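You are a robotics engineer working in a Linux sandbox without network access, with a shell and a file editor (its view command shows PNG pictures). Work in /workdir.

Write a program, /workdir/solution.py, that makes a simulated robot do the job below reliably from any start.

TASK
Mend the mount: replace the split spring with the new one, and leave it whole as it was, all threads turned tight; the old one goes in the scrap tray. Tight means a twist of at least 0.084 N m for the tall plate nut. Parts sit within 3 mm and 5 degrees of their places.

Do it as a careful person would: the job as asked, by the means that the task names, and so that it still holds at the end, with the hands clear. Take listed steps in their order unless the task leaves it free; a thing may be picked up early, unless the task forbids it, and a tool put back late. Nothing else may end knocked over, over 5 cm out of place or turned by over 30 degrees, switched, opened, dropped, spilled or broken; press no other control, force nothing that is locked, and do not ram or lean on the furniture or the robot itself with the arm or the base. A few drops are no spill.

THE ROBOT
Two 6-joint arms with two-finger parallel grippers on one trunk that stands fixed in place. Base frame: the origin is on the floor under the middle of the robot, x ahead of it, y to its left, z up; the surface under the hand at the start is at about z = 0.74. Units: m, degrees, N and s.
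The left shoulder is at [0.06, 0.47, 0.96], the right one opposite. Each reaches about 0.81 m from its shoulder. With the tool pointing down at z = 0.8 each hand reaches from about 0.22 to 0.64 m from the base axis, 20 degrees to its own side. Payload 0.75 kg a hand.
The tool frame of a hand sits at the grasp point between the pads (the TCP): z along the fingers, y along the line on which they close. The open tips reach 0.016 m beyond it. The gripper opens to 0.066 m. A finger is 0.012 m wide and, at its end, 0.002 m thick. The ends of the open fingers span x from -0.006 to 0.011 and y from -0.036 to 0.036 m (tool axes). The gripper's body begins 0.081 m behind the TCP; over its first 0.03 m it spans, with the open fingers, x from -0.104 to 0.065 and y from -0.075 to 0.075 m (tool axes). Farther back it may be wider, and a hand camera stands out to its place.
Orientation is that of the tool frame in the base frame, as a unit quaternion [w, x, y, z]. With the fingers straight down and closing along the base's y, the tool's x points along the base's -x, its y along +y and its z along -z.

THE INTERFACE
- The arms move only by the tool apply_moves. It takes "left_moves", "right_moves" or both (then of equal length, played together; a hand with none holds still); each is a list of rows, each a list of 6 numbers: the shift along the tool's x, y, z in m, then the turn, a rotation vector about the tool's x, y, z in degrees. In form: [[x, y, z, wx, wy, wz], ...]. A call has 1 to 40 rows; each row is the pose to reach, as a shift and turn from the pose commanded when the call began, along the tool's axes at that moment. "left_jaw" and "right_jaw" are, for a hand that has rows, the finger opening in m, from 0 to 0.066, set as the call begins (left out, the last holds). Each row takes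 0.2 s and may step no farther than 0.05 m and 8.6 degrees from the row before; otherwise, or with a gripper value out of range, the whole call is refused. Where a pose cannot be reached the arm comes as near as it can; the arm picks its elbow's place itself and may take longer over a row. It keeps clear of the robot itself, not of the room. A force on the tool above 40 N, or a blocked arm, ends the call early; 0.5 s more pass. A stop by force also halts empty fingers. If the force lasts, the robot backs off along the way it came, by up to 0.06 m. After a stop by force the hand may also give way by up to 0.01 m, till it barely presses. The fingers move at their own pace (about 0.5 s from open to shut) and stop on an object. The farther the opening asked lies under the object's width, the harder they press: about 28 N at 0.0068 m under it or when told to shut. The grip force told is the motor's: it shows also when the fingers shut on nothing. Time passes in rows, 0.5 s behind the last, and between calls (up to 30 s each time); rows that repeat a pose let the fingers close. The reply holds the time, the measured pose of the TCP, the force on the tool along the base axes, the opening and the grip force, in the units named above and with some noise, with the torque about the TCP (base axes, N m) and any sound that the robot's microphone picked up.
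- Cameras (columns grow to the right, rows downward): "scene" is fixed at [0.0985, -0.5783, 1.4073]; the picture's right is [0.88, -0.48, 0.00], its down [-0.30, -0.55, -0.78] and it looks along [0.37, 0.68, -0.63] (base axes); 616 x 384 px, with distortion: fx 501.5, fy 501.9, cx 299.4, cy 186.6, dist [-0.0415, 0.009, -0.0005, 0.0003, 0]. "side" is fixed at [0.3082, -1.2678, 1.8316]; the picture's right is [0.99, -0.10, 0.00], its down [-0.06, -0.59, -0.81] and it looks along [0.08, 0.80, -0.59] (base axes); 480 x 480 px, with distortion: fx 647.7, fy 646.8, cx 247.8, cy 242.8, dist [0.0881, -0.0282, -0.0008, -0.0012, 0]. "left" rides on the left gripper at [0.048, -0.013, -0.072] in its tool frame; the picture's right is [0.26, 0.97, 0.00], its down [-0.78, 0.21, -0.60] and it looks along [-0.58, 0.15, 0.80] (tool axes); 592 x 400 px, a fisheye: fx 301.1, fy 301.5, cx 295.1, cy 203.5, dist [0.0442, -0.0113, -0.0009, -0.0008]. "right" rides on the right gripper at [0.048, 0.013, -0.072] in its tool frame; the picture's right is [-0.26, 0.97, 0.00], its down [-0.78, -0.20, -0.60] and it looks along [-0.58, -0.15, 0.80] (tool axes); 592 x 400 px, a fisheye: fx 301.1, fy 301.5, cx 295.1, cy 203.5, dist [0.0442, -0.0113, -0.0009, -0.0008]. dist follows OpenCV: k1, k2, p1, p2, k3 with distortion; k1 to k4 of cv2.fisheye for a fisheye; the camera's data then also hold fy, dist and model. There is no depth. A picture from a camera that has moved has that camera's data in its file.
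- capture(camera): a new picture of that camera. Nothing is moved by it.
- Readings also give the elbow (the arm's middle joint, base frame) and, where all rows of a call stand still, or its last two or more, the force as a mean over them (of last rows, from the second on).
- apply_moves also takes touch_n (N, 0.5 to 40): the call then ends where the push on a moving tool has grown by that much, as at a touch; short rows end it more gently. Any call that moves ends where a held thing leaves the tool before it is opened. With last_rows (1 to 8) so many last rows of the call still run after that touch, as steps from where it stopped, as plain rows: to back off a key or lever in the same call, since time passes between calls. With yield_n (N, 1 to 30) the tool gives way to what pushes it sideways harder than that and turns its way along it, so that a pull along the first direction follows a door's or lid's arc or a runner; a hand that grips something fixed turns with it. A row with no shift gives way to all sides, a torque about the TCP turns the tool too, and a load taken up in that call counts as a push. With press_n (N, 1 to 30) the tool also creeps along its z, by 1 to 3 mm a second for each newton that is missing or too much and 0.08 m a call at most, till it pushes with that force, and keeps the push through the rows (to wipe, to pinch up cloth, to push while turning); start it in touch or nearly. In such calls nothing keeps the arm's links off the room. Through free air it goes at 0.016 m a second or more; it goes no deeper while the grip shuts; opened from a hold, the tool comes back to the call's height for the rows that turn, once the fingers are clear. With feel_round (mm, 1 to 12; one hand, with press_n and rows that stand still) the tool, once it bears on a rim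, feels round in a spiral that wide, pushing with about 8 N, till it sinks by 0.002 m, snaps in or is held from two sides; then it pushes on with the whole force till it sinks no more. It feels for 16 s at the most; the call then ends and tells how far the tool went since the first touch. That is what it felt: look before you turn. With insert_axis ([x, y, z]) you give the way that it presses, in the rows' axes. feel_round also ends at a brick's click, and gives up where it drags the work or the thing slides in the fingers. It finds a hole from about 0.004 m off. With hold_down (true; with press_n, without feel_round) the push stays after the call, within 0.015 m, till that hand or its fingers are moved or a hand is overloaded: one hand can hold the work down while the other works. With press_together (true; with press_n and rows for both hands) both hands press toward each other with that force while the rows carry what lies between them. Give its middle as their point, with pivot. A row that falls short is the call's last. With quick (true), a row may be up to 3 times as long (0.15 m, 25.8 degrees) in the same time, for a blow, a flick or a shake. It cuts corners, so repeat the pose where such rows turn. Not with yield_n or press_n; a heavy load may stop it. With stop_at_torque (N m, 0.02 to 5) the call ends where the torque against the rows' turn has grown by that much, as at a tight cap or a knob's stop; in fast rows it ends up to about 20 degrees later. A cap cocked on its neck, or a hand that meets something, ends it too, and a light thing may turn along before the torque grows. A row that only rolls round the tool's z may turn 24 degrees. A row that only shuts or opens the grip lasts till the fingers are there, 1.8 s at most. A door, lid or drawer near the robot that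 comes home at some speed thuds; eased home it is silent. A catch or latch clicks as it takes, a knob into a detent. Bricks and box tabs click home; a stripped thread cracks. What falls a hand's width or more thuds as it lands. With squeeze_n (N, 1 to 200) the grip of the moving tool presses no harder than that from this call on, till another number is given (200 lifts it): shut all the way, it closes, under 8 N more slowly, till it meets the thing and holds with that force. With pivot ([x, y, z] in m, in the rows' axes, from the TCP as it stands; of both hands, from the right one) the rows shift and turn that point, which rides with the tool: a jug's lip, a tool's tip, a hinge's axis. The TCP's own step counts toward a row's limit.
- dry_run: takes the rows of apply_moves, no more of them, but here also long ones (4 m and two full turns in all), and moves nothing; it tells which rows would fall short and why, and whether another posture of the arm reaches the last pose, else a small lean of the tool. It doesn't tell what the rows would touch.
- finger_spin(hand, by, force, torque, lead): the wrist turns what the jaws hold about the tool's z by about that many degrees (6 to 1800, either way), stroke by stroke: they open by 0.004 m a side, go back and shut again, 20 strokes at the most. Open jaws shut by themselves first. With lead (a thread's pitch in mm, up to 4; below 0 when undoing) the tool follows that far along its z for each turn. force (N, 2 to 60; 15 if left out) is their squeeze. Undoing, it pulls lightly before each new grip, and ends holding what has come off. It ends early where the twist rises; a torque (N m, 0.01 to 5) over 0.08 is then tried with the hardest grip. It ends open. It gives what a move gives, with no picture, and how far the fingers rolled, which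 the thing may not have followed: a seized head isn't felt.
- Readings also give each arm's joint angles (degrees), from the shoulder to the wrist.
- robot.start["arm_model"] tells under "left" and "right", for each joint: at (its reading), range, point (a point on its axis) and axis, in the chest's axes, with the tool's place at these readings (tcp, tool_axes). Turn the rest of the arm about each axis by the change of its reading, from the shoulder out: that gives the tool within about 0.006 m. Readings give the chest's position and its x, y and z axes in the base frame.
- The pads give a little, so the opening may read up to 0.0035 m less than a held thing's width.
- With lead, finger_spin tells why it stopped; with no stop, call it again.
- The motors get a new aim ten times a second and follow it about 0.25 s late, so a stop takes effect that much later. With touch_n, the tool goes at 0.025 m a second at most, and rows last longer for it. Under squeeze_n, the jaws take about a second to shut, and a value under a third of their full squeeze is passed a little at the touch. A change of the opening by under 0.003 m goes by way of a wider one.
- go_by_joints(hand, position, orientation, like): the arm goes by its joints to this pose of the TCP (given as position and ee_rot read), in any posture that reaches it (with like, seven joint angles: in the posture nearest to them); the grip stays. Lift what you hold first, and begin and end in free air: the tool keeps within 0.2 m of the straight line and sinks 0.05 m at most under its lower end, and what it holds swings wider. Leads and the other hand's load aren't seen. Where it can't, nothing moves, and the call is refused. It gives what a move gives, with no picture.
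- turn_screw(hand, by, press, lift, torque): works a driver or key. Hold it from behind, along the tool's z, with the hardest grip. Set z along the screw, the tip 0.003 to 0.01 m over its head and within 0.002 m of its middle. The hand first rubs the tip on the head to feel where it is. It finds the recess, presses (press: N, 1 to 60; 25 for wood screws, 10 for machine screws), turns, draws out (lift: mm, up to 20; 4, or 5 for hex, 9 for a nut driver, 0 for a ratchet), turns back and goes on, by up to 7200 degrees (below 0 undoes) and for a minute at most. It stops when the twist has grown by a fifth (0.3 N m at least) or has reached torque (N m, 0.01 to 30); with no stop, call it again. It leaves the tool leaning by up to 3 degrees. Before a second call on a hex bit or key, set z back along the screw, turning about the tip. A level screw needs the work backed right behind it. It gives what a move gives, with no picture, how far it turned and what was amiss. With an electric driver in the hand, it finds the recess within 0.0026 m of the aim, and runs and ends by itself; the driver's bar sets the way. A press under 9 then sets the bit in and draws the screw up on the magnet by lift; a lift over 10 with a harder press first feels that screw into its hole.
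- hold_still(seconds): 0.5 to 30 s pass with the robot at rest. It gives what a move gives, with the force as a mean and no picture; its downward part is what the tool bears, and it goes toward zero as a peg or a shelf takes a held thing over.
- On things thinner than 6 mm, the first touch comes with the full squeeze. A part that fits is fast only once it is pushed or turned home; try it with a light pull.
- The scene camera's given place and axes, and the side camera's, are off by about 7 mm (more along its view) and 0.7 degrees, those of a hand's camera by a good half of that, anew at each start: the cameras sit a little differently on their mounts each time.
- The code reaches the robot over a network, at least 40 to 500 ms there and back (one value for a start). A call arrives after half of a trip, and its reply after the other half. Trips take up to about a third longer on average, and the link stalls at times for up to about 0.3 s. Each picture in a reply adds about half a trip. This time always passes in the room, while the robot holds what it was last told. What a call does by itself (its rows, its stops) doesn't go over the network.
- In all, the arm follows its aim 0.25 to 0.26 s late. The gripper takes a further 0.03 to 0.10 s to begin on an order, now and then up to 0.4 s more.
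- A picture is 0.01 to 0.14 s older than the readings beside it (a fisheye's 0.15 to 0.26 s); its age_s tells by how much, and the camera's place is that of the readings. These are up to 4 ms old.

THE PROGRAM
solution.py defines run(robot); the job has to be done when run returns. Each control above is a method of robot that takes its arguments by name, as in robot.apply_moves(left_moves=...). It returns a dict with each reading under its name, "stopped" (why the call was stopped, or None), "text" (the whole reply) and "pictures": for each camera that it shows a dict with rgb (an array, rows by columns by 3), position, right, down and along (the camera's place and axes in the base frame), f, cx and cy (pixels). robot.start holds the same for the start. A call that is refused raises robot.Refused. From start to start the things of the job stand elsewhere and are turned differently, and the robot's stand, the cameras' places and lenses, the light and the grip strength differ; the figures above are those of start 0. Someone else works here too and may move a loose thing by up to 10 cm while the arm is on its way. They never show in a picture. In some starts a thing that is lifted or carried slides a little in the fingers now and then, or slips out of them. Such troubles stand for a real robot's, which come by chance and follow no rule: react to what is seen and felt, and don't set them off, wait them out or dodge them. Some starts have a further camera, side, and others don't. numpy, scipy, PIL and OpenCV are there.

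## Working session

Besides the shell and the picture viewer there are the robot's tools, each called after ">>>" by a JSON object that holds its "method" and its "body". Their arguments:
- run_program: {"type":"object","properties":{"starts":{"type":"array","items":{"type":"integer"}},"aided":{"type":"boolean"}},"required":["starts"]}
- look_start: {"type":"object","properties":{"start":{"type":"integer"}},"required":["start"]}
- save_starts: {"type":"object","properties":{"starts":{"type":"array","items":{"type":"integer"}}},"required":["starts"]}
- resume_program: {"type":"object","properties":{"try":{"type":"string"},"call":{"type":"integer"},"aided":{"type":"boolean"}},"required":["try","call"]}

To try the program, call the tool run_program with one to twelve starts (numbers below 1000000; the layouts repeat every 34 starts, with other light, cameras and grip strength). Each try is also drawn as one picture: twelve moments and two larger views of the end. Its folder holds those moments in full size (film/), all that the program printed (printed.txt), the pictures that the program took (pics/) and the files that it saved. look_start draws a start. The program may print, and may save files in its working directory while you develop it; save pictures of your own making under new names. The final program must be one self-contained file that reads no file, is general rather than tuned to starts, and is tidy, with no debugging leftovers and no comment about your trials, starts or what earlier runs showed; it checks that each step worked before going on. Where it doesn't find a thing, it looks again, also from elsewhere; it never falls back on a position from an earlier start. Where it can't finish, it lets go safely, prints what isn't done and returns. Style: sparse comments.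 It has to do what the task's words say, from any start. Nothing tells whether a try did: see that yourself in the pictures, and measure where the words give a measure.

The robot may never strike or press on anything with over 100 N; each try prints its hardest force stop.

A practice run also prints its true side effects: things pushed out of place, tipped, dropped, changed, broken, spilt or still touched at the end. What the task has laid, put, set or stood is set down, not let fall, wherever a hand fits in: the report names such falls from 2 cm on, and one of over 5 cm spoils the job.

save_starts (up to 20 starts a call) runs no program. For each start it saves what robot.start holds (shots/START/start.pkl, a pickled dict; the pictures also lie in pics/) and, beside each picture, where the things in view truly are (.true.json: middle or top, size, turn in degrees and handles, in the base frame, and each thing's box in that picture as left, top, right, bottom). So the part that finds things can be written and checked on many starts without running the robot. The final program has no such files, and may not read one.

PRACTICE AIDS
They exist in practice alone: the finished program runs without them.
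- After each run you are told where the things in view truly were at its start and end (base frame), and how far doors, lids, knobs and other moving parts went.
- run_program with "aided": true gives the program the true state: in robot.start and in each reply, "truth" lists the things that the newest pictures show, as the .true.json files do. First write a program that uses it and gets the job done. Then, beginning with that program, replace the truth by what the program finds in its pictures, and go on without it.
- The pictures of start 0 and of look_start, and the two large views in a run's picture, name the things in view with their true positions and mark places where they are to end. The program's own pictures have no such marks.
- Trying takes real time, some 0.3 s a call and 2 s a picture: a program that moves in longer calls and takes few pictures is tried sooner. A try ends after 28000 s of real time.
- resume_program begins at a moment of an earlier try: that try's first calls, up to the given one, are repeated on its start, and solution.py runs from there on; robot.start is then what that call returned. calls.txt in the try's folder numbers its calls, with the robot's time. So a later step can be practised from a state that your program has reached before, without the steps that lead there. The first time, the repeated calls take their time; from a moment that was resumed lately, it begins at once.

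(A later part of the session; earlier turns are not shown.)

>>> {"method": "run_program", "body": {"starts": [0,1,3,4]}}

```text
start 0: the program crashed; ended at 103 s after 48 calls; force stops 0; side effects: none; picture: runs/005_start0/film.png
truly, at the start (base frame, m): spring middle [0.54, -0.22, 0.763], turned -90.0 degrees; thick clamp plate middle [0.445, 0.066, 0.806], turned -90.0 degrees; thick clamp plate middle [0.445, -0.026, 0.806], turned -90.0 degrees; tall plate nut middle [0.425, 0.066, 0.814], turned -90.0 degrees; tall plate nut middle [0.465, 0.066, 0.814], turned -90.0 degrees; tall plate nut middle [0.425, -0.026, 0.814], turned -90.0 degrees; tall plate nut middle [0.465, -0.026, 0.814], turned -90.0 degrees; split spring middle [0.445, 0.02, 0.8], turned -90.0 degrees; scrap top [0.42, 0.27, 0.755], turned -90.0 degrees; scrap tray middle [0.42, 0.27, 0.765], turned -90.0 degrees; rocker spring mount middle [0.445, 0.02, 0.784], turned -90.0 degrees; spring job board middle [0.46, 0.02, 0.75], turned -90.0 degrees
truly, at the end (base frame, m): spring middle [0.54, -0.22, 0.763], turned -90.0 degrees; thick clamp plate middle [0.445, 0.066, 0.806], turned -90.0 degrees; thick clamp plate middle [0.445, -0.026, 0.806], turned -90.0 degrees; tall plate nut middle [0.425, 0.066, 0.814], turned -90.0 degrees; tall plate nut middle [0.465, 0.066, 0.814], turned -90.0 degrees; tall plate nut middle [0.425, -0.026, 0.814], turned -90.0 degrees; tall plate nut middle [0.465, -0.026, 0.814], turned -90.0 degrees; split spring middle [0.445, 0.02, 0.8], turned -90.0 degrees; scrap top [0.42, 0.27, 0.755], turned -90.0 degrees; rocker spring mount middle [0.445, 0.02, 0.784], turned -90.0 degrees; spring job board middle [0.46, 0.02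, 0.75], turned -90.0 degrees; spring leaflet middle [0.752, -0.044, 0.873], turned -90.0 degrees; scrap tray middle [0.42, 0.27, 0.765], turned -90.0 degrees
] [8.5, 10.3, -3.6] None 74.4
back cmd [415. -40. 870.] at [411.2 -42.8 861.4] deg [-0.92  0.69  0.11] dq [ 0.15  0.32  1.03 -0.04 -0.19  0.01] [-9.4, -11.0, 0.1] None 75.9
dither [0.5, 1.3, 0.9, 0.6, 0.6, 0.5] 12 2 cmd [415. -40. 870.] at [411.8 -44.5 852.7] deg [-1.72  1.26  0.  ] dq [-0.05  1.42  0.73 -0.14 -0.09  0.01] [1.8, 1.4, -1.3] None 81.9
away cmd [415. -20. 900.] at [412.1 -23.  891. ] deg [-0.92  0.46  0.11] dq [ 0.08 -0.16  1.99 -0.14 -0.86  0.03] [-10.6, -13.3, -1.6] None 83.1
back cmd [415. -40. 870.] at [410.8 -43.6 847.3] deg [-1.95  1.6  -0.11] dq [ 0.05  2.12  0.43 -0.04  0.01  0.21] [11.6, 15.3, -2.8] None 84.5
dither [0.5, 1.3, 0.9, 0.6, 0.6, 0.5] 12 2 cmd [415. -40. 870.] at [413.4 -42.9 859.3] deg [-1.03  1.03  0.11] dq [-0.05  0.92  0.23  0.06  0.21 -0.19] [-8.0, -7.3, -1.1] None 90.5
away cmd [435. -60. 860.] at [434.7 -61.5 853.1] deg [-0.69  0.8   0.  ] dq [-0.14  0.97 -0.59  0.06  0.59 -0.09] [1.6, 2.4, 2.2] None 92.0
back cmd [415. -40. 870.] at [412.  -43.2 856.6] deg [-1.26  1.03  0.11] dq [ 0.05  1.02  0.73 -0.04 -0.19 -0.09] [-7.2, -7.9, -1.1] None 93.4
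dither [0.5, 1.3, 0.9, 0.6, 0.6, 0.5] 12 2 cmd [415. -40. 870.] at [412.9 -42.7 857.1] deg [-0.92  0.92  0.23] dq [-0.05  0.92  0.73  0.06 -0.39 -0.29] [5.8, 7.2, 1.4] None 99.4
away cmd [385. -70. 855.] at [384.2 -74.8 834.4] deg [-1.83  1.6   0.  ] dq [-0.29  2.44 -0.17  0.16  0.1  -0.33] [9.5, 11.1, -2.6] None 100.9
back cmd [415. -40. 870.] at [412.  -41.7 861. ] deg [-0.8   0.8   0.11] dq [0.05 0.72 0.43 0.06 0.01 0.01] [-9.0, -10.8, 0.6] None 102.5
Traceback (most recent call last):
  File "solution.py", line 71, in run
    go(P0 + off, tag='away'); go(P0, tag='back'); dither(amp, n, rep)
                                                  ~~~~~~^^^^^^^^^^^^^
  File "solution.py", line 55, in dither
    path(P + [(p, R)], 'dither %s %d %d' % (amp, n, rep))
    ~~~~^^^^^^^^^^^^^^^^^^^^^^^^^^^^^^^^^^^^^^^^^^^^^^^^^
  File "solution.py", line 39, in path
    last = robot.apply_moves(**{h + '_moves': rows}, **kw)
Refused: row 2 steps farther than a row can; nothing moved

start 1: the program crashed; ended at 94 s after 48 calls; force stops 0; side effects: none; picture: runs/005_start1/film.png
truly, at the start (base frame, m): spring middle [0.54, -0.22, 0.763], turned -90.0 degrees; thick clamp plate middle [0.445, 0.066, 0.806], turned -90.0 degrees; thick clamp plate middle [0.445, -0.026, 0.806], turned -90.0 degrees; tall plate nut middle [0.425, 0.066, 0.814], turned -90.0 degrees; tall plate nut middle [0.465, 0.066, 0.814], turned -90.0 degrees; tall plate nut middle [0.425, -0.026, 0.814], turned -90.0 degrees; tall plate nut middle [0.465, -0.026, 0.814], turned -90.0 degrees; split spring middle [0.445, 0.02, 0.8], turned -90.0 degrees; scrap top [0.42, 0.27, 0.755], turned -90.0 degrees; scrap tray middle [0.42, 0.27, 0.765], turned -90.0 degrees; rocker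 spring mount middle [0.445, 0.02, 0.784], turned -90.0 degrees; spring job board middle [0.46, 0.02, 0.75], turned -90.0 degrees; spring leaflet middle [0.765, 0.138, 0.873], turned -93.0 degrees
truly, at the end (base frame, m): spring middle [0.54, -0.22, 0.763], turned -90.0 degrees; thick clamp plate middle [0.445, 0.066, 0.806], turned -90.0 degrees; thick clamp plate middle [0.445, -0.026, 0.806], turned -90.0 degrees; tall plate nut middle [0.425, 0.066, 0.814], turned -90.0 degrees; tall plate nut middle [0.465, 0.066, 0.814], turned -90.0 degrees; tall plate nut middle [0.425, -0.026, 0.814], turned -90.0 degrees; tall plate nut middle [0.465, -0.026, 0.814], turned -90.0 degrees; split spring middle [0.445, 0.02, 0.8], turned -90.0 degrees; scrap top [0.42, 0.27, 0.755], turned -90.0 degrees; rocker spring mount middle [0.445, 0.02, 0.784], turned -90.0 degrees; spring job board middle [0.46, 0.02, 0.75], turned -90.0 degrees; scrap tray middle [0.42, 0.27, 0.765], turned -90.0 degrees; spring leaflet middle [0.765, 0.138, 0.873], turned -93.0 degrees
, 12.3, -2.3] None 67.2
back cmd [415. -40. 870.] at [411.7 -43.1 861.1] deg [-1.03  0.69  0.11] dq [ 0.14  0.42  1.04 -0.13 -0.19 -0.  ] [-10.4, -12.3, -0.3] None 68.5
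dither [0.5, 1.3, 0.9, 0.6, 0.6, 0.5] 12 2 cmd [415. -40. 870.] at [412.9 -42.7 854.5] deg [-1.49  1.15  0.11] dq [ 0.04  1.62 -0.06 -0.13  0.31 -0.1 ] [6.1, 6.5, 0.6] None 74.4
away cmd [415. -20. 900.] at [413.7 -23.3 890.3] deg [-1.03  0.69  0.23] dq [-0.13  0.33  1.21 -0.03 -0.37 -0.28] [-12.4, -16.1, -2.4] None 75.7
back cmd [415. -40. 870.] at [412.7 -43.1 848. ] deg [-2.06  1.6   0.  ] dq [ 0.04  2.72 -0.76 -0.03  0.71 -0.  ] [13.8, 16.1, -1.6] None 76.8
dither [0.5, 1.3, 0.9, 0.6, 0.6, 0.5] 12 2 cmd [415. -40. 870.] at [413.7 -42.3 856.9] deg [-1.15  0.92  0.11] dq [-0.06  1.32  0.04 -0.03  0.11 -0.1 ] [5.9, 6.9, 1.0] None 82.7
away cmd [435. -60. 860.] at [435.  -62.2 848.7] deg [-0.92  0.69 -0.11] dq [-0.15  1.26 -0.28 -0.03  0.09  0.  ] [6.6, 5.6, 1.2] None 83.8
back cmd [415. -40. 870.] at [411.7 -44.7 851.1] deg [-1.6   1.15  0.46] dq [-0.06  1.32  1.14 -0.03 -0.49 -0.4 ] [-4.9, -5.4, -3.2] None 84.9
dither [0.5, 1.3, 0.9, 0.6, 0.6, 0.5] 12 2 cmd [415. -40. 870.] at [413.2 -43.3 857.4] deg [-1.15  1.03  0.  ] dq [-0.06  1.02  0.44 -0.03  0.01 -0.1 ] [-0.1, 0.5, -0.1] None 90.7
away cmd [385. -70. 855.] at [384.2 -74.6 835.6] deg [-1.72  1.49  0.11] dq [-0.3   2.23 -0.16  0.07  0.2  -0.35] [10.4, 11.9, -2.6] None 92.0
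back cmd [415. -40. 870.] at [410.4 -44.  861.5] deg [-0.8   0.69  0.11] dq [ 0.14 -0.18  2.04  0.07 -0.79 -0.  ] [-9.2, -13.2, -0.2] None 93.3
Traceback (most recent call last):
  File "solution.py", line 71, in run
    go(P0 + off, tag='away'); go(P0, tag='back'); dither(amp, n, rep)
                                                  ~~~~~~^^^^^^^^^^^^^
  File "solution.py", line 55, in dither
    path(P + [(p, R)], 'dither %s %d %d' % (amp, n, rep))
    ~~~~^^^^^^^^^^^^^^^^^^^^^^^^^^^^^^^^^^^^^^^^^^^^^^^^^
  File "solution.py", line 39, in path
    last = robot.apply_moves(**{h + '_moves': rows}, **kw)
Refused: row 2 steps farther than a row can; nothing moved

start 3: the program crashed; ended at 87 s after 48 calls; force stops 0; side effects: none; picture: runs/005_start3/film.png
truly, at the start (base frame, m): spring middle [0.54, -0.22, 0.763], turned -90.0 degrees; thick clamp plate middle [0.445, 0.066, 0.806], turned -90.0 degrees; thick clamp plate middle [0.445, -0.026, 0.806], turned -90.0 degrees; tall plate nut middle [0.425, 0.066, 0.814], turned -90.0 degrees; tall plate nut middle [0.465, 0.066, 0.814], turned -90.0 degrees; tall plate nut middle [0.425, -0.026, 0.814], turned -90.0 degrees; tall plate nut middle [0.465, -0.026, 0.814], turned -90.0 degrees; split spring middle [0.445, 0.02, 0.8], turned -90.0 degrees; scrap top [0.42, 0.27, 0.755], turned -90.0 degrees; rocker spring mount middle [0.445, 0.02, 0.784], turned -90.0 degrees; spring job board middle [0.46, 0.02, 0.75], turned -90.0 degrees; scrap tray middle [0.42, 0.27, 0.765], turned -90.0 degrees
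truly, at the end (base frame, m): spring middle [0.54, -0.22, 0.763], turned -90.0 degrees; thick clamp plate middle [0.445, 0.066, 0.806], turned -90.0 degrees; thick clamp plate middle [0.445, -0.026, 0.806], turned -90.0 degrees; tall plate nut middle [0.425, 0.066, 0.814], turned -90.0 degrees; tall plate nut middle [0.465, 0.066, 0.814], turned -90.0 degrees; tall plate nut middle [0.425, -0.026, 0.814], turned -90.0 degrees; tall plate nut middle [0.465, -0.026, 0.814], turned -90.0 degrees; split spring middle [0.445, 0.02, 0.8], turned -90.0 degrees; scrap top [0.42, 0.27, 0.755], turned -90.0 degrees; rocker spring mount middle [0.445, 0.02, 0.784], turned -90.0 degrees; spring job board middle [0.46, 0.02, 0.75], turned -90.0 degrees; scrap tray middle [0.42, 0.27, 0.765], turned -90.0 degrees; spring leaflet middle [0.752, 0.082, 0.873], turned -89.0 degrees
0.5, -3.3] None 62.1
back cmd [415. -40. 870.] at [410.3 -41.8 862. ] deg [-0.92  0.57  0.  ] dq [ 0.25  0.22  1.14 -0.14 -0.19  0.3 ] [-8.2, -11.1, -0.7] None 63.4
dither [0.5, 1.3, 0.9, 0.6, 0.6, 0.5] 12 2 cmd [415. -40. 870.] at [412.3 -43.5 855. ] deg [-1.26  0.92  0.  ] dq [ 0.05  1.12  0.84 -0.14 -0.39 -0.  ] [-0.7, -0.5, -1.2] None 69.0
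away cmd [415. -20. 900.] at [415.2 -23.  890.9] deg [-0.8   0.69  0.23] dq [-0.22  0.64  0.5  -0.04 -0.06 -0.38] [-10.0, -13.4, -0.7] None 70.1
back cmd [415. -40. 870.] at [412.8 -44.4 847.6] deg [-1.95  1.6  -0.11] dq [-0.15  2.22  0.04  0.06  0.21 -0.1 ] [11.3, 14.2, -2.6] None 71.1
dither [0.5, 1.3, 0.9, 0.6, 0.6, 0.5] 12 2 cmd [415. -40. 870.] at [411.3 -43.8 851.3] deg [-1.49  1.37 -0.11] dq [ 0.05  1.52  0.74  0.16 -0.19 -0.  ] [3.4, 3.6, -1.2] None 76.8
away cmd [435. -60. 860.] at [432.5 -63.4 842.1] deg [-1.15  1.37 -0.34] dq [-0.04  1.56  0.52  0.16 -0.22  0.1 ] [6.0, 6.0, -0.5] None 78.0
back cmd [415. -40. 870.] at [411.8 -43.4 851.9] deg [-1.37  1.26  0.11] dq [-0.05  1.52  0.64  0.16 -0.29 -0.1 ] [-4.1, -5.2, -2.8] None 79.0
dither [0.5, 1.3, 0.9, 0.6, 0.6, 0.5] 12 2 cmd [415. -40. 870.] at [414.  -43.2 857.1] deg [-1.26  0.92  0.23] dq [-0.05  1.22  0.24 -0.14  0.01 -0.3 ] [-4.8, -5.9, -1.2] None 84.6
away cmd [385. -70. 855.] at [383.9 -74.3 835.7] deg [-2.06  1.49  0.23] dq [-0.19  2.43 -0.45 -0.14  0.49 -0.34] [8.8, 10.8, -3.6] None 85.8
back cmd [415. -40. 870.] at [411.  -42.4 861.3] deg [-1.03  0.69  0.23] dq [ 0.15  0.42  0.94 -0.14 -0.19 -0.  ] [-8.0, -10.7, 0.0] None 87.0
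Traceback (most recent call last):
  File "solution.py", line 71, in run
    go(P0 + off, tag='away'); go(P0, tag='back'); dither(amp, n, rep)
                                                  ~~~~~~^^^^^^^^^^^^^
  File "solution.py", line 55, in dither
    path(P + [(p, R)], 'dither %s %d %d' % (amp, n, rep))
    ~~~~^^^^^^^^^^^^^^^^^^^^^^^^^^^^^^^^^^^^^^^^^^^^^^^^^
  File "solution.py", line 39, in path
    last = robot.apply_moves(**{h + '_moves': rows}, **kw)
Refused: row 2 steps farther than a row can; nothing moved

start 4: the program crashed; ended at 86 s after 48 calls; force stops 0; side effects: none; picture: runs/005_start4/film.png
truly, at the start (base frame, m): spring middle [0.54, -0.22, 0.763], turned -90.0 degrees; thick clamp plate middle [0.445, 0.066, 0.806], turned -90.0 degrees; thick clamp plate middle [0.445, -0.026, 0.806], turned -90.0 degrees; tall plate nut middle [0.425, 0.066, 0.814], turned -90.0 degrees; tall plate nut middle [0.465, 0.066, 0.814], turned -90.0 degrees; tall plate nut middle [0.425, -0.026, 0.814], turned -90.0 degrees; tall plate nut middle [0.465, -0.026, 0.814], turned -90.0 degrees; split spring middle [0.445, 0.02, 0.8], turned -90.0 degrees; scrap top [0.42, 0.27, 0.755], turned -90.0 degrees; rocker spring mount middle [0.445, 0.02, 0.784], turned -90.0 degrees; spring job board middle [0.46, 0.02, 0.75], turned -90.0 degrees; scrap tray middle [0.42, 0.27, 0.765], turned -90.0 degrees; spring leaflet middle [0.757, -0.056, 0.873], turned -87.0 degrees
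truly, at the end (base frame, m): spring middle [0.54, -0.22, 0.763], turned -90.0 degrees; thick clamp plate middle [0.445, 0.066, 0.806], turned -90.0 degrees; thick clamp plate middle [0.445, -0.026, 0.806], turned -90.0 degrees; tall plate nut middle [0.425, 0.066, 0.814], turned -90.0 degrees; tall plate nut middle [0.465, 0.066, 0.814], turned -90.0 degrees; tall plate nut middle [0.425, -0.026, 0.814], turned -90.0 degrees; tall plate nut middle [0.465, -0.026, 0.814], turned -90.0 degrees; split spring middle [0.445, 0.02, 0.8], turned -90.0 degrees; scrap top [0.42, 0.27, 0.755], turned -90.0 degrees; rocker spring mount middle [0.445, 0.02, 0.784], turned -90.0 degrees; spring job board middle [0.46, 0.02, 0.75], turned -90.0 degrees; scrap tray middle [0.42, 0.27, 0.765], turned -90.0 degrees; spring leaflet middle [0.757, -0.056, 0.873], turned -87.0 degrees
8, 12.5, -2.9] None 61.1
back cmd [415. -40. 870.] at [410.6 -42.7 860.5] deg [-0.8   0.8   0.34] dq [ 0.15  0.12  1.52  0.16 -0.59 -0.19] [-10.8, -12.1, -0.6] None 62.3
dither [0.5, 1.3, 0.9, 0.6, 0.6, 0.5] 12 2 cmd [415. -40. 870.] at [412.8 -43.2 857. ] deg [-1.26  1.15  0.  ] dq [-0.05  1.22  0.22  0.06  0.21  0.01] [-5.0, -6.1, -0.9] None 68.0
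away cmd [415. -20. 900.] at [414.  -22.6 890.3] deg [-0.92  0.8   0.11] dq [-0.13  0.54  0.77  0.06 -0.15 -0.27] [-11.8, -15.0, -2.3] None 69.0
back cmd [415. -40. 870.] at [412.5 -42.1 847.5] deg [-1.95  1.83 -0.11] dq [ 0.05  2.92 -1.18  0.06  0.91  0.21] [13.8, 16.6, -1.5] None 70.0
dither [0.5, 1.3, 0.9, 0.6, 0.6, 0.5] 12 2 cmd [415. -40. 870.] at [411.5 -43.5 852.2] deg [-1.6   1.26  0.11] dq [ 0.05  1.52  0.52 -0.14 -0.09  0.01] [2.6, 0.6, -1.8] None 75.8
away cmd [435. -60. 860.] at [433.  -62.1 845.9] deg [-1.15  1.15 -0.11] dq [ 0.05  1.56 -0.29  0.06  0.39  0.11] [8.2, 9.9, 0.5] None 76.8
back cmd [415. -40. 870.] at [410.4 -43.5 850.4] deg [-1.6   1.37  0.46] dq [ 0.05  1.52  0.92  0.06 -0.29 -0.29] [-5.1, -6.4, -3.7] None 77.8
dither [0.5, 1.3, 0.9, 0.6, 0.6, 0.5] 12 2 cmd [415. -40. 870.] at [412.  -42.9 852.3] deg [-1.37  1.15  0.23] dq [ 0.05  1.52  0.72 -0.14 -0.39 -0.09] [10.4, 12.3, 0.3] None 83.5
away cmd [385. -70. 855.] at [382.6 -73.2 834.7] deg [-1.83  1.6   0.  ] dq [-0.    2.53 -0.57  0.06  0.4  -0.04] [10.5, 12.4, -2.1] None 84.7
back cmd [415. -40. 870.] at [410.9 -42.1 861.4] deg [-0.92  0.92  0.  ] dq [0.15 0.42 0.82 0.06 0.01 0.21] [-10.8, -13.1, -0.8] None 85.9
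Traceback (most recent call last):
  File "solution.py", line 71, in run
    go(P0 + off, tag='away'); go(P0, tag='back'); dither(amp, n, rep)
                                                  ~~~~~~^^^^^^^^^^^^^
  File "solution.py", line 55, in dither
    path(P + [(p, R)], 'dither %s %d %d' % (amp, n, rep))
    ~~~~^^^^^^^^^^^^^^^^^^^^^^^^^^^^^^^^^^^^^^^^^^^^^^^^^
  File "solution.py", line 39, in path
    last = robot.apply_moves(**{h + '_moves': rows}, **kw)
Refused: row 2 steps farther than a row can; nothing moved
```

```bash
cd /workdir && ls -la && cat tools.py geo.py vis0.py
```

```text
total 80
drwxr-xr-x  7 agent agent 4096 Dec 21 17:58 .
drwxr-xr-x 22 root  root  4096 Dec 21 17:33 ..
-rw-r--r--  1 agent agent 1836 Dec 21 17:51 ba.py
-rw-r--r--  1 agent agent 5052 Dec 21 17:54 fing.py
-rw-r--r--  1 agent agent  838 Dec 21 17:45 geo.py
drwxr-xr-x  2 agent agent 4096 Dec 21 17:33 pics
drwxr-xr-x  9 agent agent 4096 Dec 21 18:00 runs
drwxr-xr-x 36 agent agent 4096 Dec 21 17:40 shots
-rw-r--r--  1 agent agent 3854 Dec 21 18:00 solution.py
drwxr-xr-x  3 agent agent 4096 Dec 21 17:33 start0
-rw-r--r--  1 agent agent 1997 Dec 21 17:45 t1.py
-rw-r--r--  1 agent agent  942 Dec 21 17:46 t2.py
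-rw-r--r--  1 agent agent 1008 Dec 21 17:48 t3.py
-rw-r--r--  1 agent agent 1976 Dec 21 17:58 t4.py
drwxr-xr-x  2 agent agent 4096 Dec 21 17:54 tmp
-rw-r--r--  1 agent agent  897 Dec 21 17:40 tools.py
-rw-r--r--  1 agent agent 8769 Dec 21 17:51 vis0.py
import json, pickle, numpy as np, cv2
from PIL import Image
def truth(s):
    out={}
    L=[]
    for c in ['side','scene','left','right']:
        try: t=json.load(open(f'shots/{s}/pics/000_{c}.true.json'))
        except Exception: continue
        for th in t['things']:
            key=(th['name'],tuple(th.get('centre',th.get('top'))))
            if key not in out: out[key]=th
    return list(out.values())
def montage(ims,cols,path,scale=1):
    h=max(i.shape[0] for i in ims); w=max(i.shape[1] for i in ims)
    rows=(len(ims)+cols-1)//cols
    M=np.zeros((rows*h,cols*w,3),np.uint8)
    for k,i in enumerate(ims):
        if i.ndim==2: i=np.dstack([i]*3)
        M[(k//cols)*h:(k//cols)*h+i.shape[0],(k%cols)*w:(k%cols)*w+i.shape[1]]=i
    if scale!=1: M=cv2.resize(M,None,fx=scale,fy=scale,interpolation=cv2.INTER_CUBIC if scale>1 else cv2.INTER_AREA)
    Image.fromarray(M).save(path)
import numpy as np, cv2
from scipy.spatial.transform import Rotation as Rot
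from scipy.optimize import least_squares
def proj(pic,R,t,P):
    q=(np.atleast_2d(P)-t)@R
    r=np.hypot(q[:,0],q[:,1])+1e-12
    th=np.arctan2(r,q[:,2]); k=pic['dist']; t2=th*th
    s=th*(1+t2*(k[0]+t2*(k[1]+t2*(k[2]+t2*k[3]))))/r
    return np.c_[pic['f']*s*q[:,0]+pic['cx'],pic['fy']*s*q[:,1]+pic['cy']]
def rays(pic,uv):
    uv=np.atleast_2d(uv)
    x=(uv[:,0]-pic['cx'])/pic['f']; y=(uv[:,1]-pic['cy'])/pic['fy']
    d=np.hypot(x,y)+1e-12; th=d.copy(); k=pic['dist']
    for _ in range(10):
        t2=th*th; th=d/(1+t2*(k[0]+t2*(k[1]+t2*(k[2]+t2*k[3]))))
    return np.c_[np.sin(th)*x/d,np.sin(th)*y/d,np.cos(th)]
def campose(pic):
    R=np.c_[pic['right'],pic['down'],pic['along']]
    return Rot.from_matrix(R).as_matrix(),np.array(pic['position'])*1e3
import numpy as np, cv2
from scipy.spatial.transform import Rotation as Rot
from scipy.optimize import least_squares
from geo import *

def box(x0,x1,y0,y1): return np.array([[x0,y0],[x1,y0],[x1,y1],[x0,y1]],float)
def ngon(n,r,c=(0,0),a=0):
    t=np.radians(a)+np.arange(n)*2*np.pi/n
    return np.c_[np.cos(t),np.sin(t)]*r+c
class Solid:
    def __init__(s,name,mat,poly,z0,z1,rnd=0.,step=3.):
        s.name,s.mat,s.poly,s.z0,s.z1,s.rnd,s.step=name,mat,poly,z0,z1,rnd,step
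        e=np.roll(poly,-1,0)-poly; n=np.c_[e[:,1],-e[:,0]]; n/=np.linalg.norm(n,axis=1)[:,None]
        s.N=np.vstack([np.c_[n,np.zeros(len(n))],[0,0,1],[0,0,-1]])
        s.D=np.r_[(n*poly).sum(1),z1,-z0]
        s.n=n
    def samples(s,counts=None):
        m=s.n+np.roll(s.n,1,0); m/= (m*s.n).sum(1)[:,None]
        p=s.poly-s.rnd*m; q=np.roll(p,-1,0); zs=(s.z1-s.rnd,s.z0)
        segs=[(np.r_[a,z],np.r_[b,z]) for z in zs for a,b in zip(p,q)]
        if len(p)<=6: segs+=[(np.r_[a,zs[1]],np.r_[a,zs[0]]) for a in p]
        if counts is None: counts=[max(1,int(np.linalg.norm(b-a)/s.step)) for a,b in segs]
        P=np.vstack([a+(b-a)*((np.arange(c)+.5)/c)[:,None] for (a,b),c in zip(segs,counts)])
        T=np.vstack([np.tile((b-a)/np.linalg.norm(b-a),(c,1)) for (a,b),c in zip(segs,counts)])
        return P,T,counts
def cast(solids,o,d):
    best=np.full(len(d),np.inf); who=np.full(len(d),-1)
    for i,s in enumerate(solids):
        den=d@s.N.T; num=s.D-s.N@o
        with np.errstate(divide='ignore',invalid='ignore'): t=num/den
        tin=np.where(den<0,t,0).max(1); tout=np.where(den>0,t,np.inf).min(1)
        h=(tin<tout)&(tin<best)&(tin>0)
        best[h]=tin[h]; who[h]=i
    return who,best
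PAR=dict(bx=85.,by=110.,bz=16.,br=0.5,lx=80.,lw=15.5,ly=-46.5,sx=61.,sw=12.5,sy=46.,rz=46.,rr=1.5,
  lbx=68.,lby=-46.,sbx=53.,sby=46.,bh=4.,bR=4.6,kx=18.,ky0=58.,ky1=92.,kz=40.,dy=77.,dR=12.,dz=44.,
  tx0=-50.,tx1=-22.,tw=3.5,ty0=-278.,ty1=-200.,tz=9.,
  hx=29.,hy=61.5,py=46.,pw=12.,nx=20.,ny=46.,nR=7.5,nz=69.,nr=.3,ox=15.,oy=0.,oX=170.,oY=370.,
  ex=95.,ey=-240.,ez=15.,ew=29.,el=61.5)
def model(p):
    S=[Solid('board','green',box(p['ox']-p['oX'],p['ox']+p['oX'],p['oy']-p['oY'],p['oy']+p['oY']),-11,0,0,1e3),
     Solid('base','wood',box(-p['bx'],p['bx'],-p['by'],p['by']),0,p['bz'],p['br']),
     Solid('long','rail',box(-p['lx'],p['lx'],p['ly']-p['lw'],p['ly']+p['lw']),p['bz'],p['rz'],p['rr']),
     Solid('short','rail',box(-p['sx'],p['sx'],p['sy']-p['sw'],p['sy']+p['sw']),p['bz'],p['rz'],p['rr']),
     Solid('block','rail',box(-p['kx'],p['kx'],p['ky0'],p['ky1']),p['bz'],p['kz'],p['rr']),
     Solid('disc','steel',ngon(24,p['dR'],(0,p['dy'])),p['kz'],p['dz']),
     Solid('old','steel',box(-p['hx'],p['hx'],-p['hy'],p['hy']),p['rz'],52),
     Solid('new','black',box(p['ex']-p['ew'],p['ex']+p['ew'],p['ey']-p['el'],p['ey']+p['el']),9,p['ez'])]
    for s in(-1,1):
        S.append(Solid('bolt','steel',ngon(6,p['bR'],(s*p['lbx'],p['lby']),BA),p['rz'],p['rz']+p['bh'],0,2))
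        S.append(Solid('bolt','steel',ngon(6,p['bR'],(s*p['sbx'],p['sby']),BB),p['rz'],p['rz']+p['bh'],0,2))
        S.append(Solid('plate','steel',box(-p['hx'],p['hx'],s*p['py']-p['pw'],s*p['py']+p['pw']),52,58))
        for u in(-1,1): S.append(Solid('nut','brass',ngon(6,p['nR'],(u*p['nx'],s*p['ny']),0),58,p['nz'],p['nr'],2))
    for x in(p['tx0'],p['tx1']): S.append(Solid('stick','wood',box(x-p['tw'],x+p['tw'],p['ty0'],p['ty1']),0,p['tz'],0))
    return S
BA=0;BB=0
COL=dict(green=(112,146,122),wood=(186,146,98),rail=(88,70,68),steel=(135,137,140),brass=(140,118,45),black=(38,38,46))
def feat(rgb):
    l=np.log(np.asarray(rgb,np.float32)+15)
    return np.stack([l.mean(-1)*0.35,(l[...,0]-l[...,1])*1.8,((l[...,0]+l[...,1])/2-l[...,2])*1.1],-1)
def visible(pic,R,t,S):
    out=[]
    H,W=pic['rgb'].shape[:2]
    Ps=[s.samples() for s in S]
    P=np.vstack([p[0] for p in Ps]); T=np.vstack([p[1] for p in Ps]); own=np.concatenate([np.full(len(p[0]),i) for i,p in enumerate(Ps)])
    idx=np.arange(len(P))
    uv=proj(pic,R,t,P); tv=proj(pic,R,t,P+.1*T)-uv
    ln=np.linalg.norm(tv,axis=1); n=np.c_[tv[:,1],-tv[:,0]]/ln[:,None]
    dist=np.linalg.norm(P-t,axis=1); rnd=np.array([s.rnd for s in S])[own]
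    ok=(uv[:,0]>6)&(uv[:,0]<W-7)&(uv[:,1]>6)&(uv[:,1]<H-7)&(ln*10*dist/pic['f']>.3)&(np.hypot(uv[:,0]-pic['cx'],uv[:,1]-pic['cy'])<325)
    idx,uv,n,dist,rnd,own=idx[ok],uv[ok],n[ok],dist[ok],rnd[ok],own[ok]
    rp=rnd*pic['f']/dist
    g=(rp+1.8)[:,None]
    wa,da=cast(S,t,rays(pic,uv+g*n)@R.T); wb,db=cast(S,t,rays(pic,uv-g*n)@R.T); wc,dc=cast(S,t,rays(pic,uv)@R.T)
    flip=wa==own
    n[flip]*=-1; inn=np.where(flip,wa,wb); outw=np.where(flip,wb,wa)
    mats=np.array([s.mat for s in S]+['none'])
    ok=(inn==own)&(outw>=0)&(mats[outw]!=mats[own])&(dc>dist-2.5*rnd-3)
    return idx[ok],uv[ok]+rp[ok,None]*n[ok],n[ok],own[ok],outw[ok],[p[2] for p in Ps]
def profile(F,uv,n,s):
    tg=np.c_[-n[:,1],n[:,0]]; prof=0
    for k in(-1.5,-.5,.5,1.5):
        xy=(uv[:,None]+s[None,:,None]*n[:,None]+k*tg[:,None]).astype(np.float32)
        prof=prof+cv2.remap(F,xy[...,0],xy[...,1],cv2.INTER_LINEAR,borderMode=cv2.BORDER_REPLICATE)/4
    return prof
def peak(g,s):
    j=g.argmax(1); jj=np.clip(j,1,len(s)-2); r=np.arange(len(j))
    a,b,c=g[r,jj-1],g[r,jj],g[r,jj+1]
    return s[jj]+(s[1]-s[0])*np.clip(.5*(a-c)/np.minimum(a-2*b+c,-1e-6),-1,1),np.where(j==jj,b,0)
def measure(pic,F,uv,n,S,own,outw,reach):
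    C=np.array([feat(COL[s.mat]) for s in S]); d=C[outw]-C[own]; mag=np.linalg.norm(d,axis=1); d/=mag[:,None]
    s=np.arange(-reach-1.5,reach+1.51,.5); prof=profile(F,uv,n,s)
    off,h=peak(((prof[:,6:]-prof[:,:-6])*d[:,None]).sum(-1)/mag[:,None],s[3:-3])
    s=np.arange(-2.25,2.3,.25); prof=profile(pic['rgb'].astype(np.float32),uv+off[:,None]*n,n,s)
    fine,h2=peak(np.linalg.norm(prof[:,6:]-prof[:,:-6],axis=2),s[3:-3])
    return off+fine,(h>.25)&(h2>6)
def darkmask(pic):
    v=cv2.GaussianBlur(pic['rgb'],(5,5),0).max(2); m=(v<0.33*np.percentile(v,70)).astype(np.uint8)
    m=cv2.morphologyEx(m,cv2.MORPH_OPEN,np.ones((5,5),np.uint8))
    n,lab=cv2.connectedComponents(m); keep=[k for k in np.unique(lab[-3]) if k]
    return cv2.dilate(np.isin(lab,keep).astype(np.uint8),np.ones((9,9),np.uint8))>0
def fit(pic,R,t,S,reaches=(14,10,6,4,3,3),mask=None):
    F=feat(cv2.GaussianBlur(pic['rgb'].astype(np.float32),(0,0),.6))
    P=np.vstack([s.samples()[0] for s in S]); rn=np.array([s.rnd for s in S])
    for reach in reaches:
        idx,uv,n,own,outw,cnt=visible(pic,R,t,S)
        off,ok=measure(pic,F,uv,n,S,own,outw,reach)
        q=uv+off[:,None]*n
        vis=~mask[uv[:,1].astype(int).clip(0,399),uv[:,0].astype(int).clip(0,591)]
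        ok&=vis&~mask[q[:,1].astype(int).clip(0,399),q[:,0].astype(int).clip(0,591)]
        idx,q,n,own,outw=idx[ok],q[ok],n[ok],own[ok],outw[ok]
        def res(x):
            tt=t+x[3:]
            return ((proj(pic,Rot.from_rotvec(x[:3]/100).as_matrix()@R,tt,P[idx])-q)*n).sum(1)+rn[own]*pic['f']/np.linalg.norm(P[idx]-tt,axis=1)
        x=least_squares(res,np.zeros(6),loss='cauchy',f_scale=reach/6).x
        r=res(x); R=Rot.from_rotvec(x[:3]/100).as_matrix()@R; t=t+x[3:]
    return R,t,dict(idx=idx,q=q,n=n,own=own,outw=outw,r=r,cnt=cnt,nvis=vis.sum())
def draw(pic,R,t,S,m=None,k=2):
    im=cv2.resize(pic['rgb'],None,fx=k,fy=k,interpolation=cv2.INTER_CUBIC)
    idx,uv,n,own,outw,_=visible(pic,R,t,S)
    for u in uv: cv2.circle(im,tuple(((u+.5)*k-.5).round().astype(int).tolist()),1,(255,0,255),-1)
    if m is not None:
        for u,r in zip(m['q'],m['r']): cv2.circle(im,tuple(((u+.5)*k-.5).round().astype(int).tolist()),1,(0,255,255) if abs(r)<.7 else (255,0,0),-1)
    return im
def coarse(pic,R,t,S,mask,span=8.,step=.6):
    F=feat(cv2.GaussianBlur(pic['rgb'].astype(np.float32),(0,0),2.5))
    idx,uv,n,own,outw,_=visible(pic,R,t,S)
    C=np.array([feat(COL[s.mat]) for s in S]); d=C[outw]-C[own]; mag=np.linalg.norm(d,axis=1); d/=mag[:,None]**2
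    gx=cv2.Sobel(F,-1,1,0)*(~mask)[...,None]; gy=cv2.Sobel(F,-1,0,1)*(~mask)[...,None]
    k=max(1,len(uv)//250); uv,n,d=uv[::k],n[::k],d[::k]
    ray=rays(pic,uv)@R.T; g=np.arange(-span,span+.01,step); best=(-1,None)
    zc=R[:,2]; ax=R[:,0]; ay=R[:,1]
    W=np.array([a*ax+b*ay+c*zc for a in g for b in g for c in(-6,-4,-2,0,2,4,6)])
    sc=[]
    for w in np.array_split(W,30):
        M=Rot.from_rotvec(np.radians(w)).as_matrix()@R
        q=np.einsum('nk,wkj->wnj',ray,M).reshape(-1,3)
        u=proj(pic,np.eye(3),np.zeros(3),q).reshape(len(w),-1,2).astype(np.float32)
        a=cv2.remap(gx,u[...,0],u[...,1],cv2.INTER_NEAREST); b=cv2.remap(gy,u[...,0],u[...,1],cv2.INTER_NEAREST)
        sc.append(np.clip(((a*n[:,:1]+b*n[:,1:])*d).sum(-1),-.2,.6).mean(1))
    sc=np.concatenate(sc)
    return Rot.from_rotvec(np.radians(W[sc.argmax()])).as_matrix()@R
```

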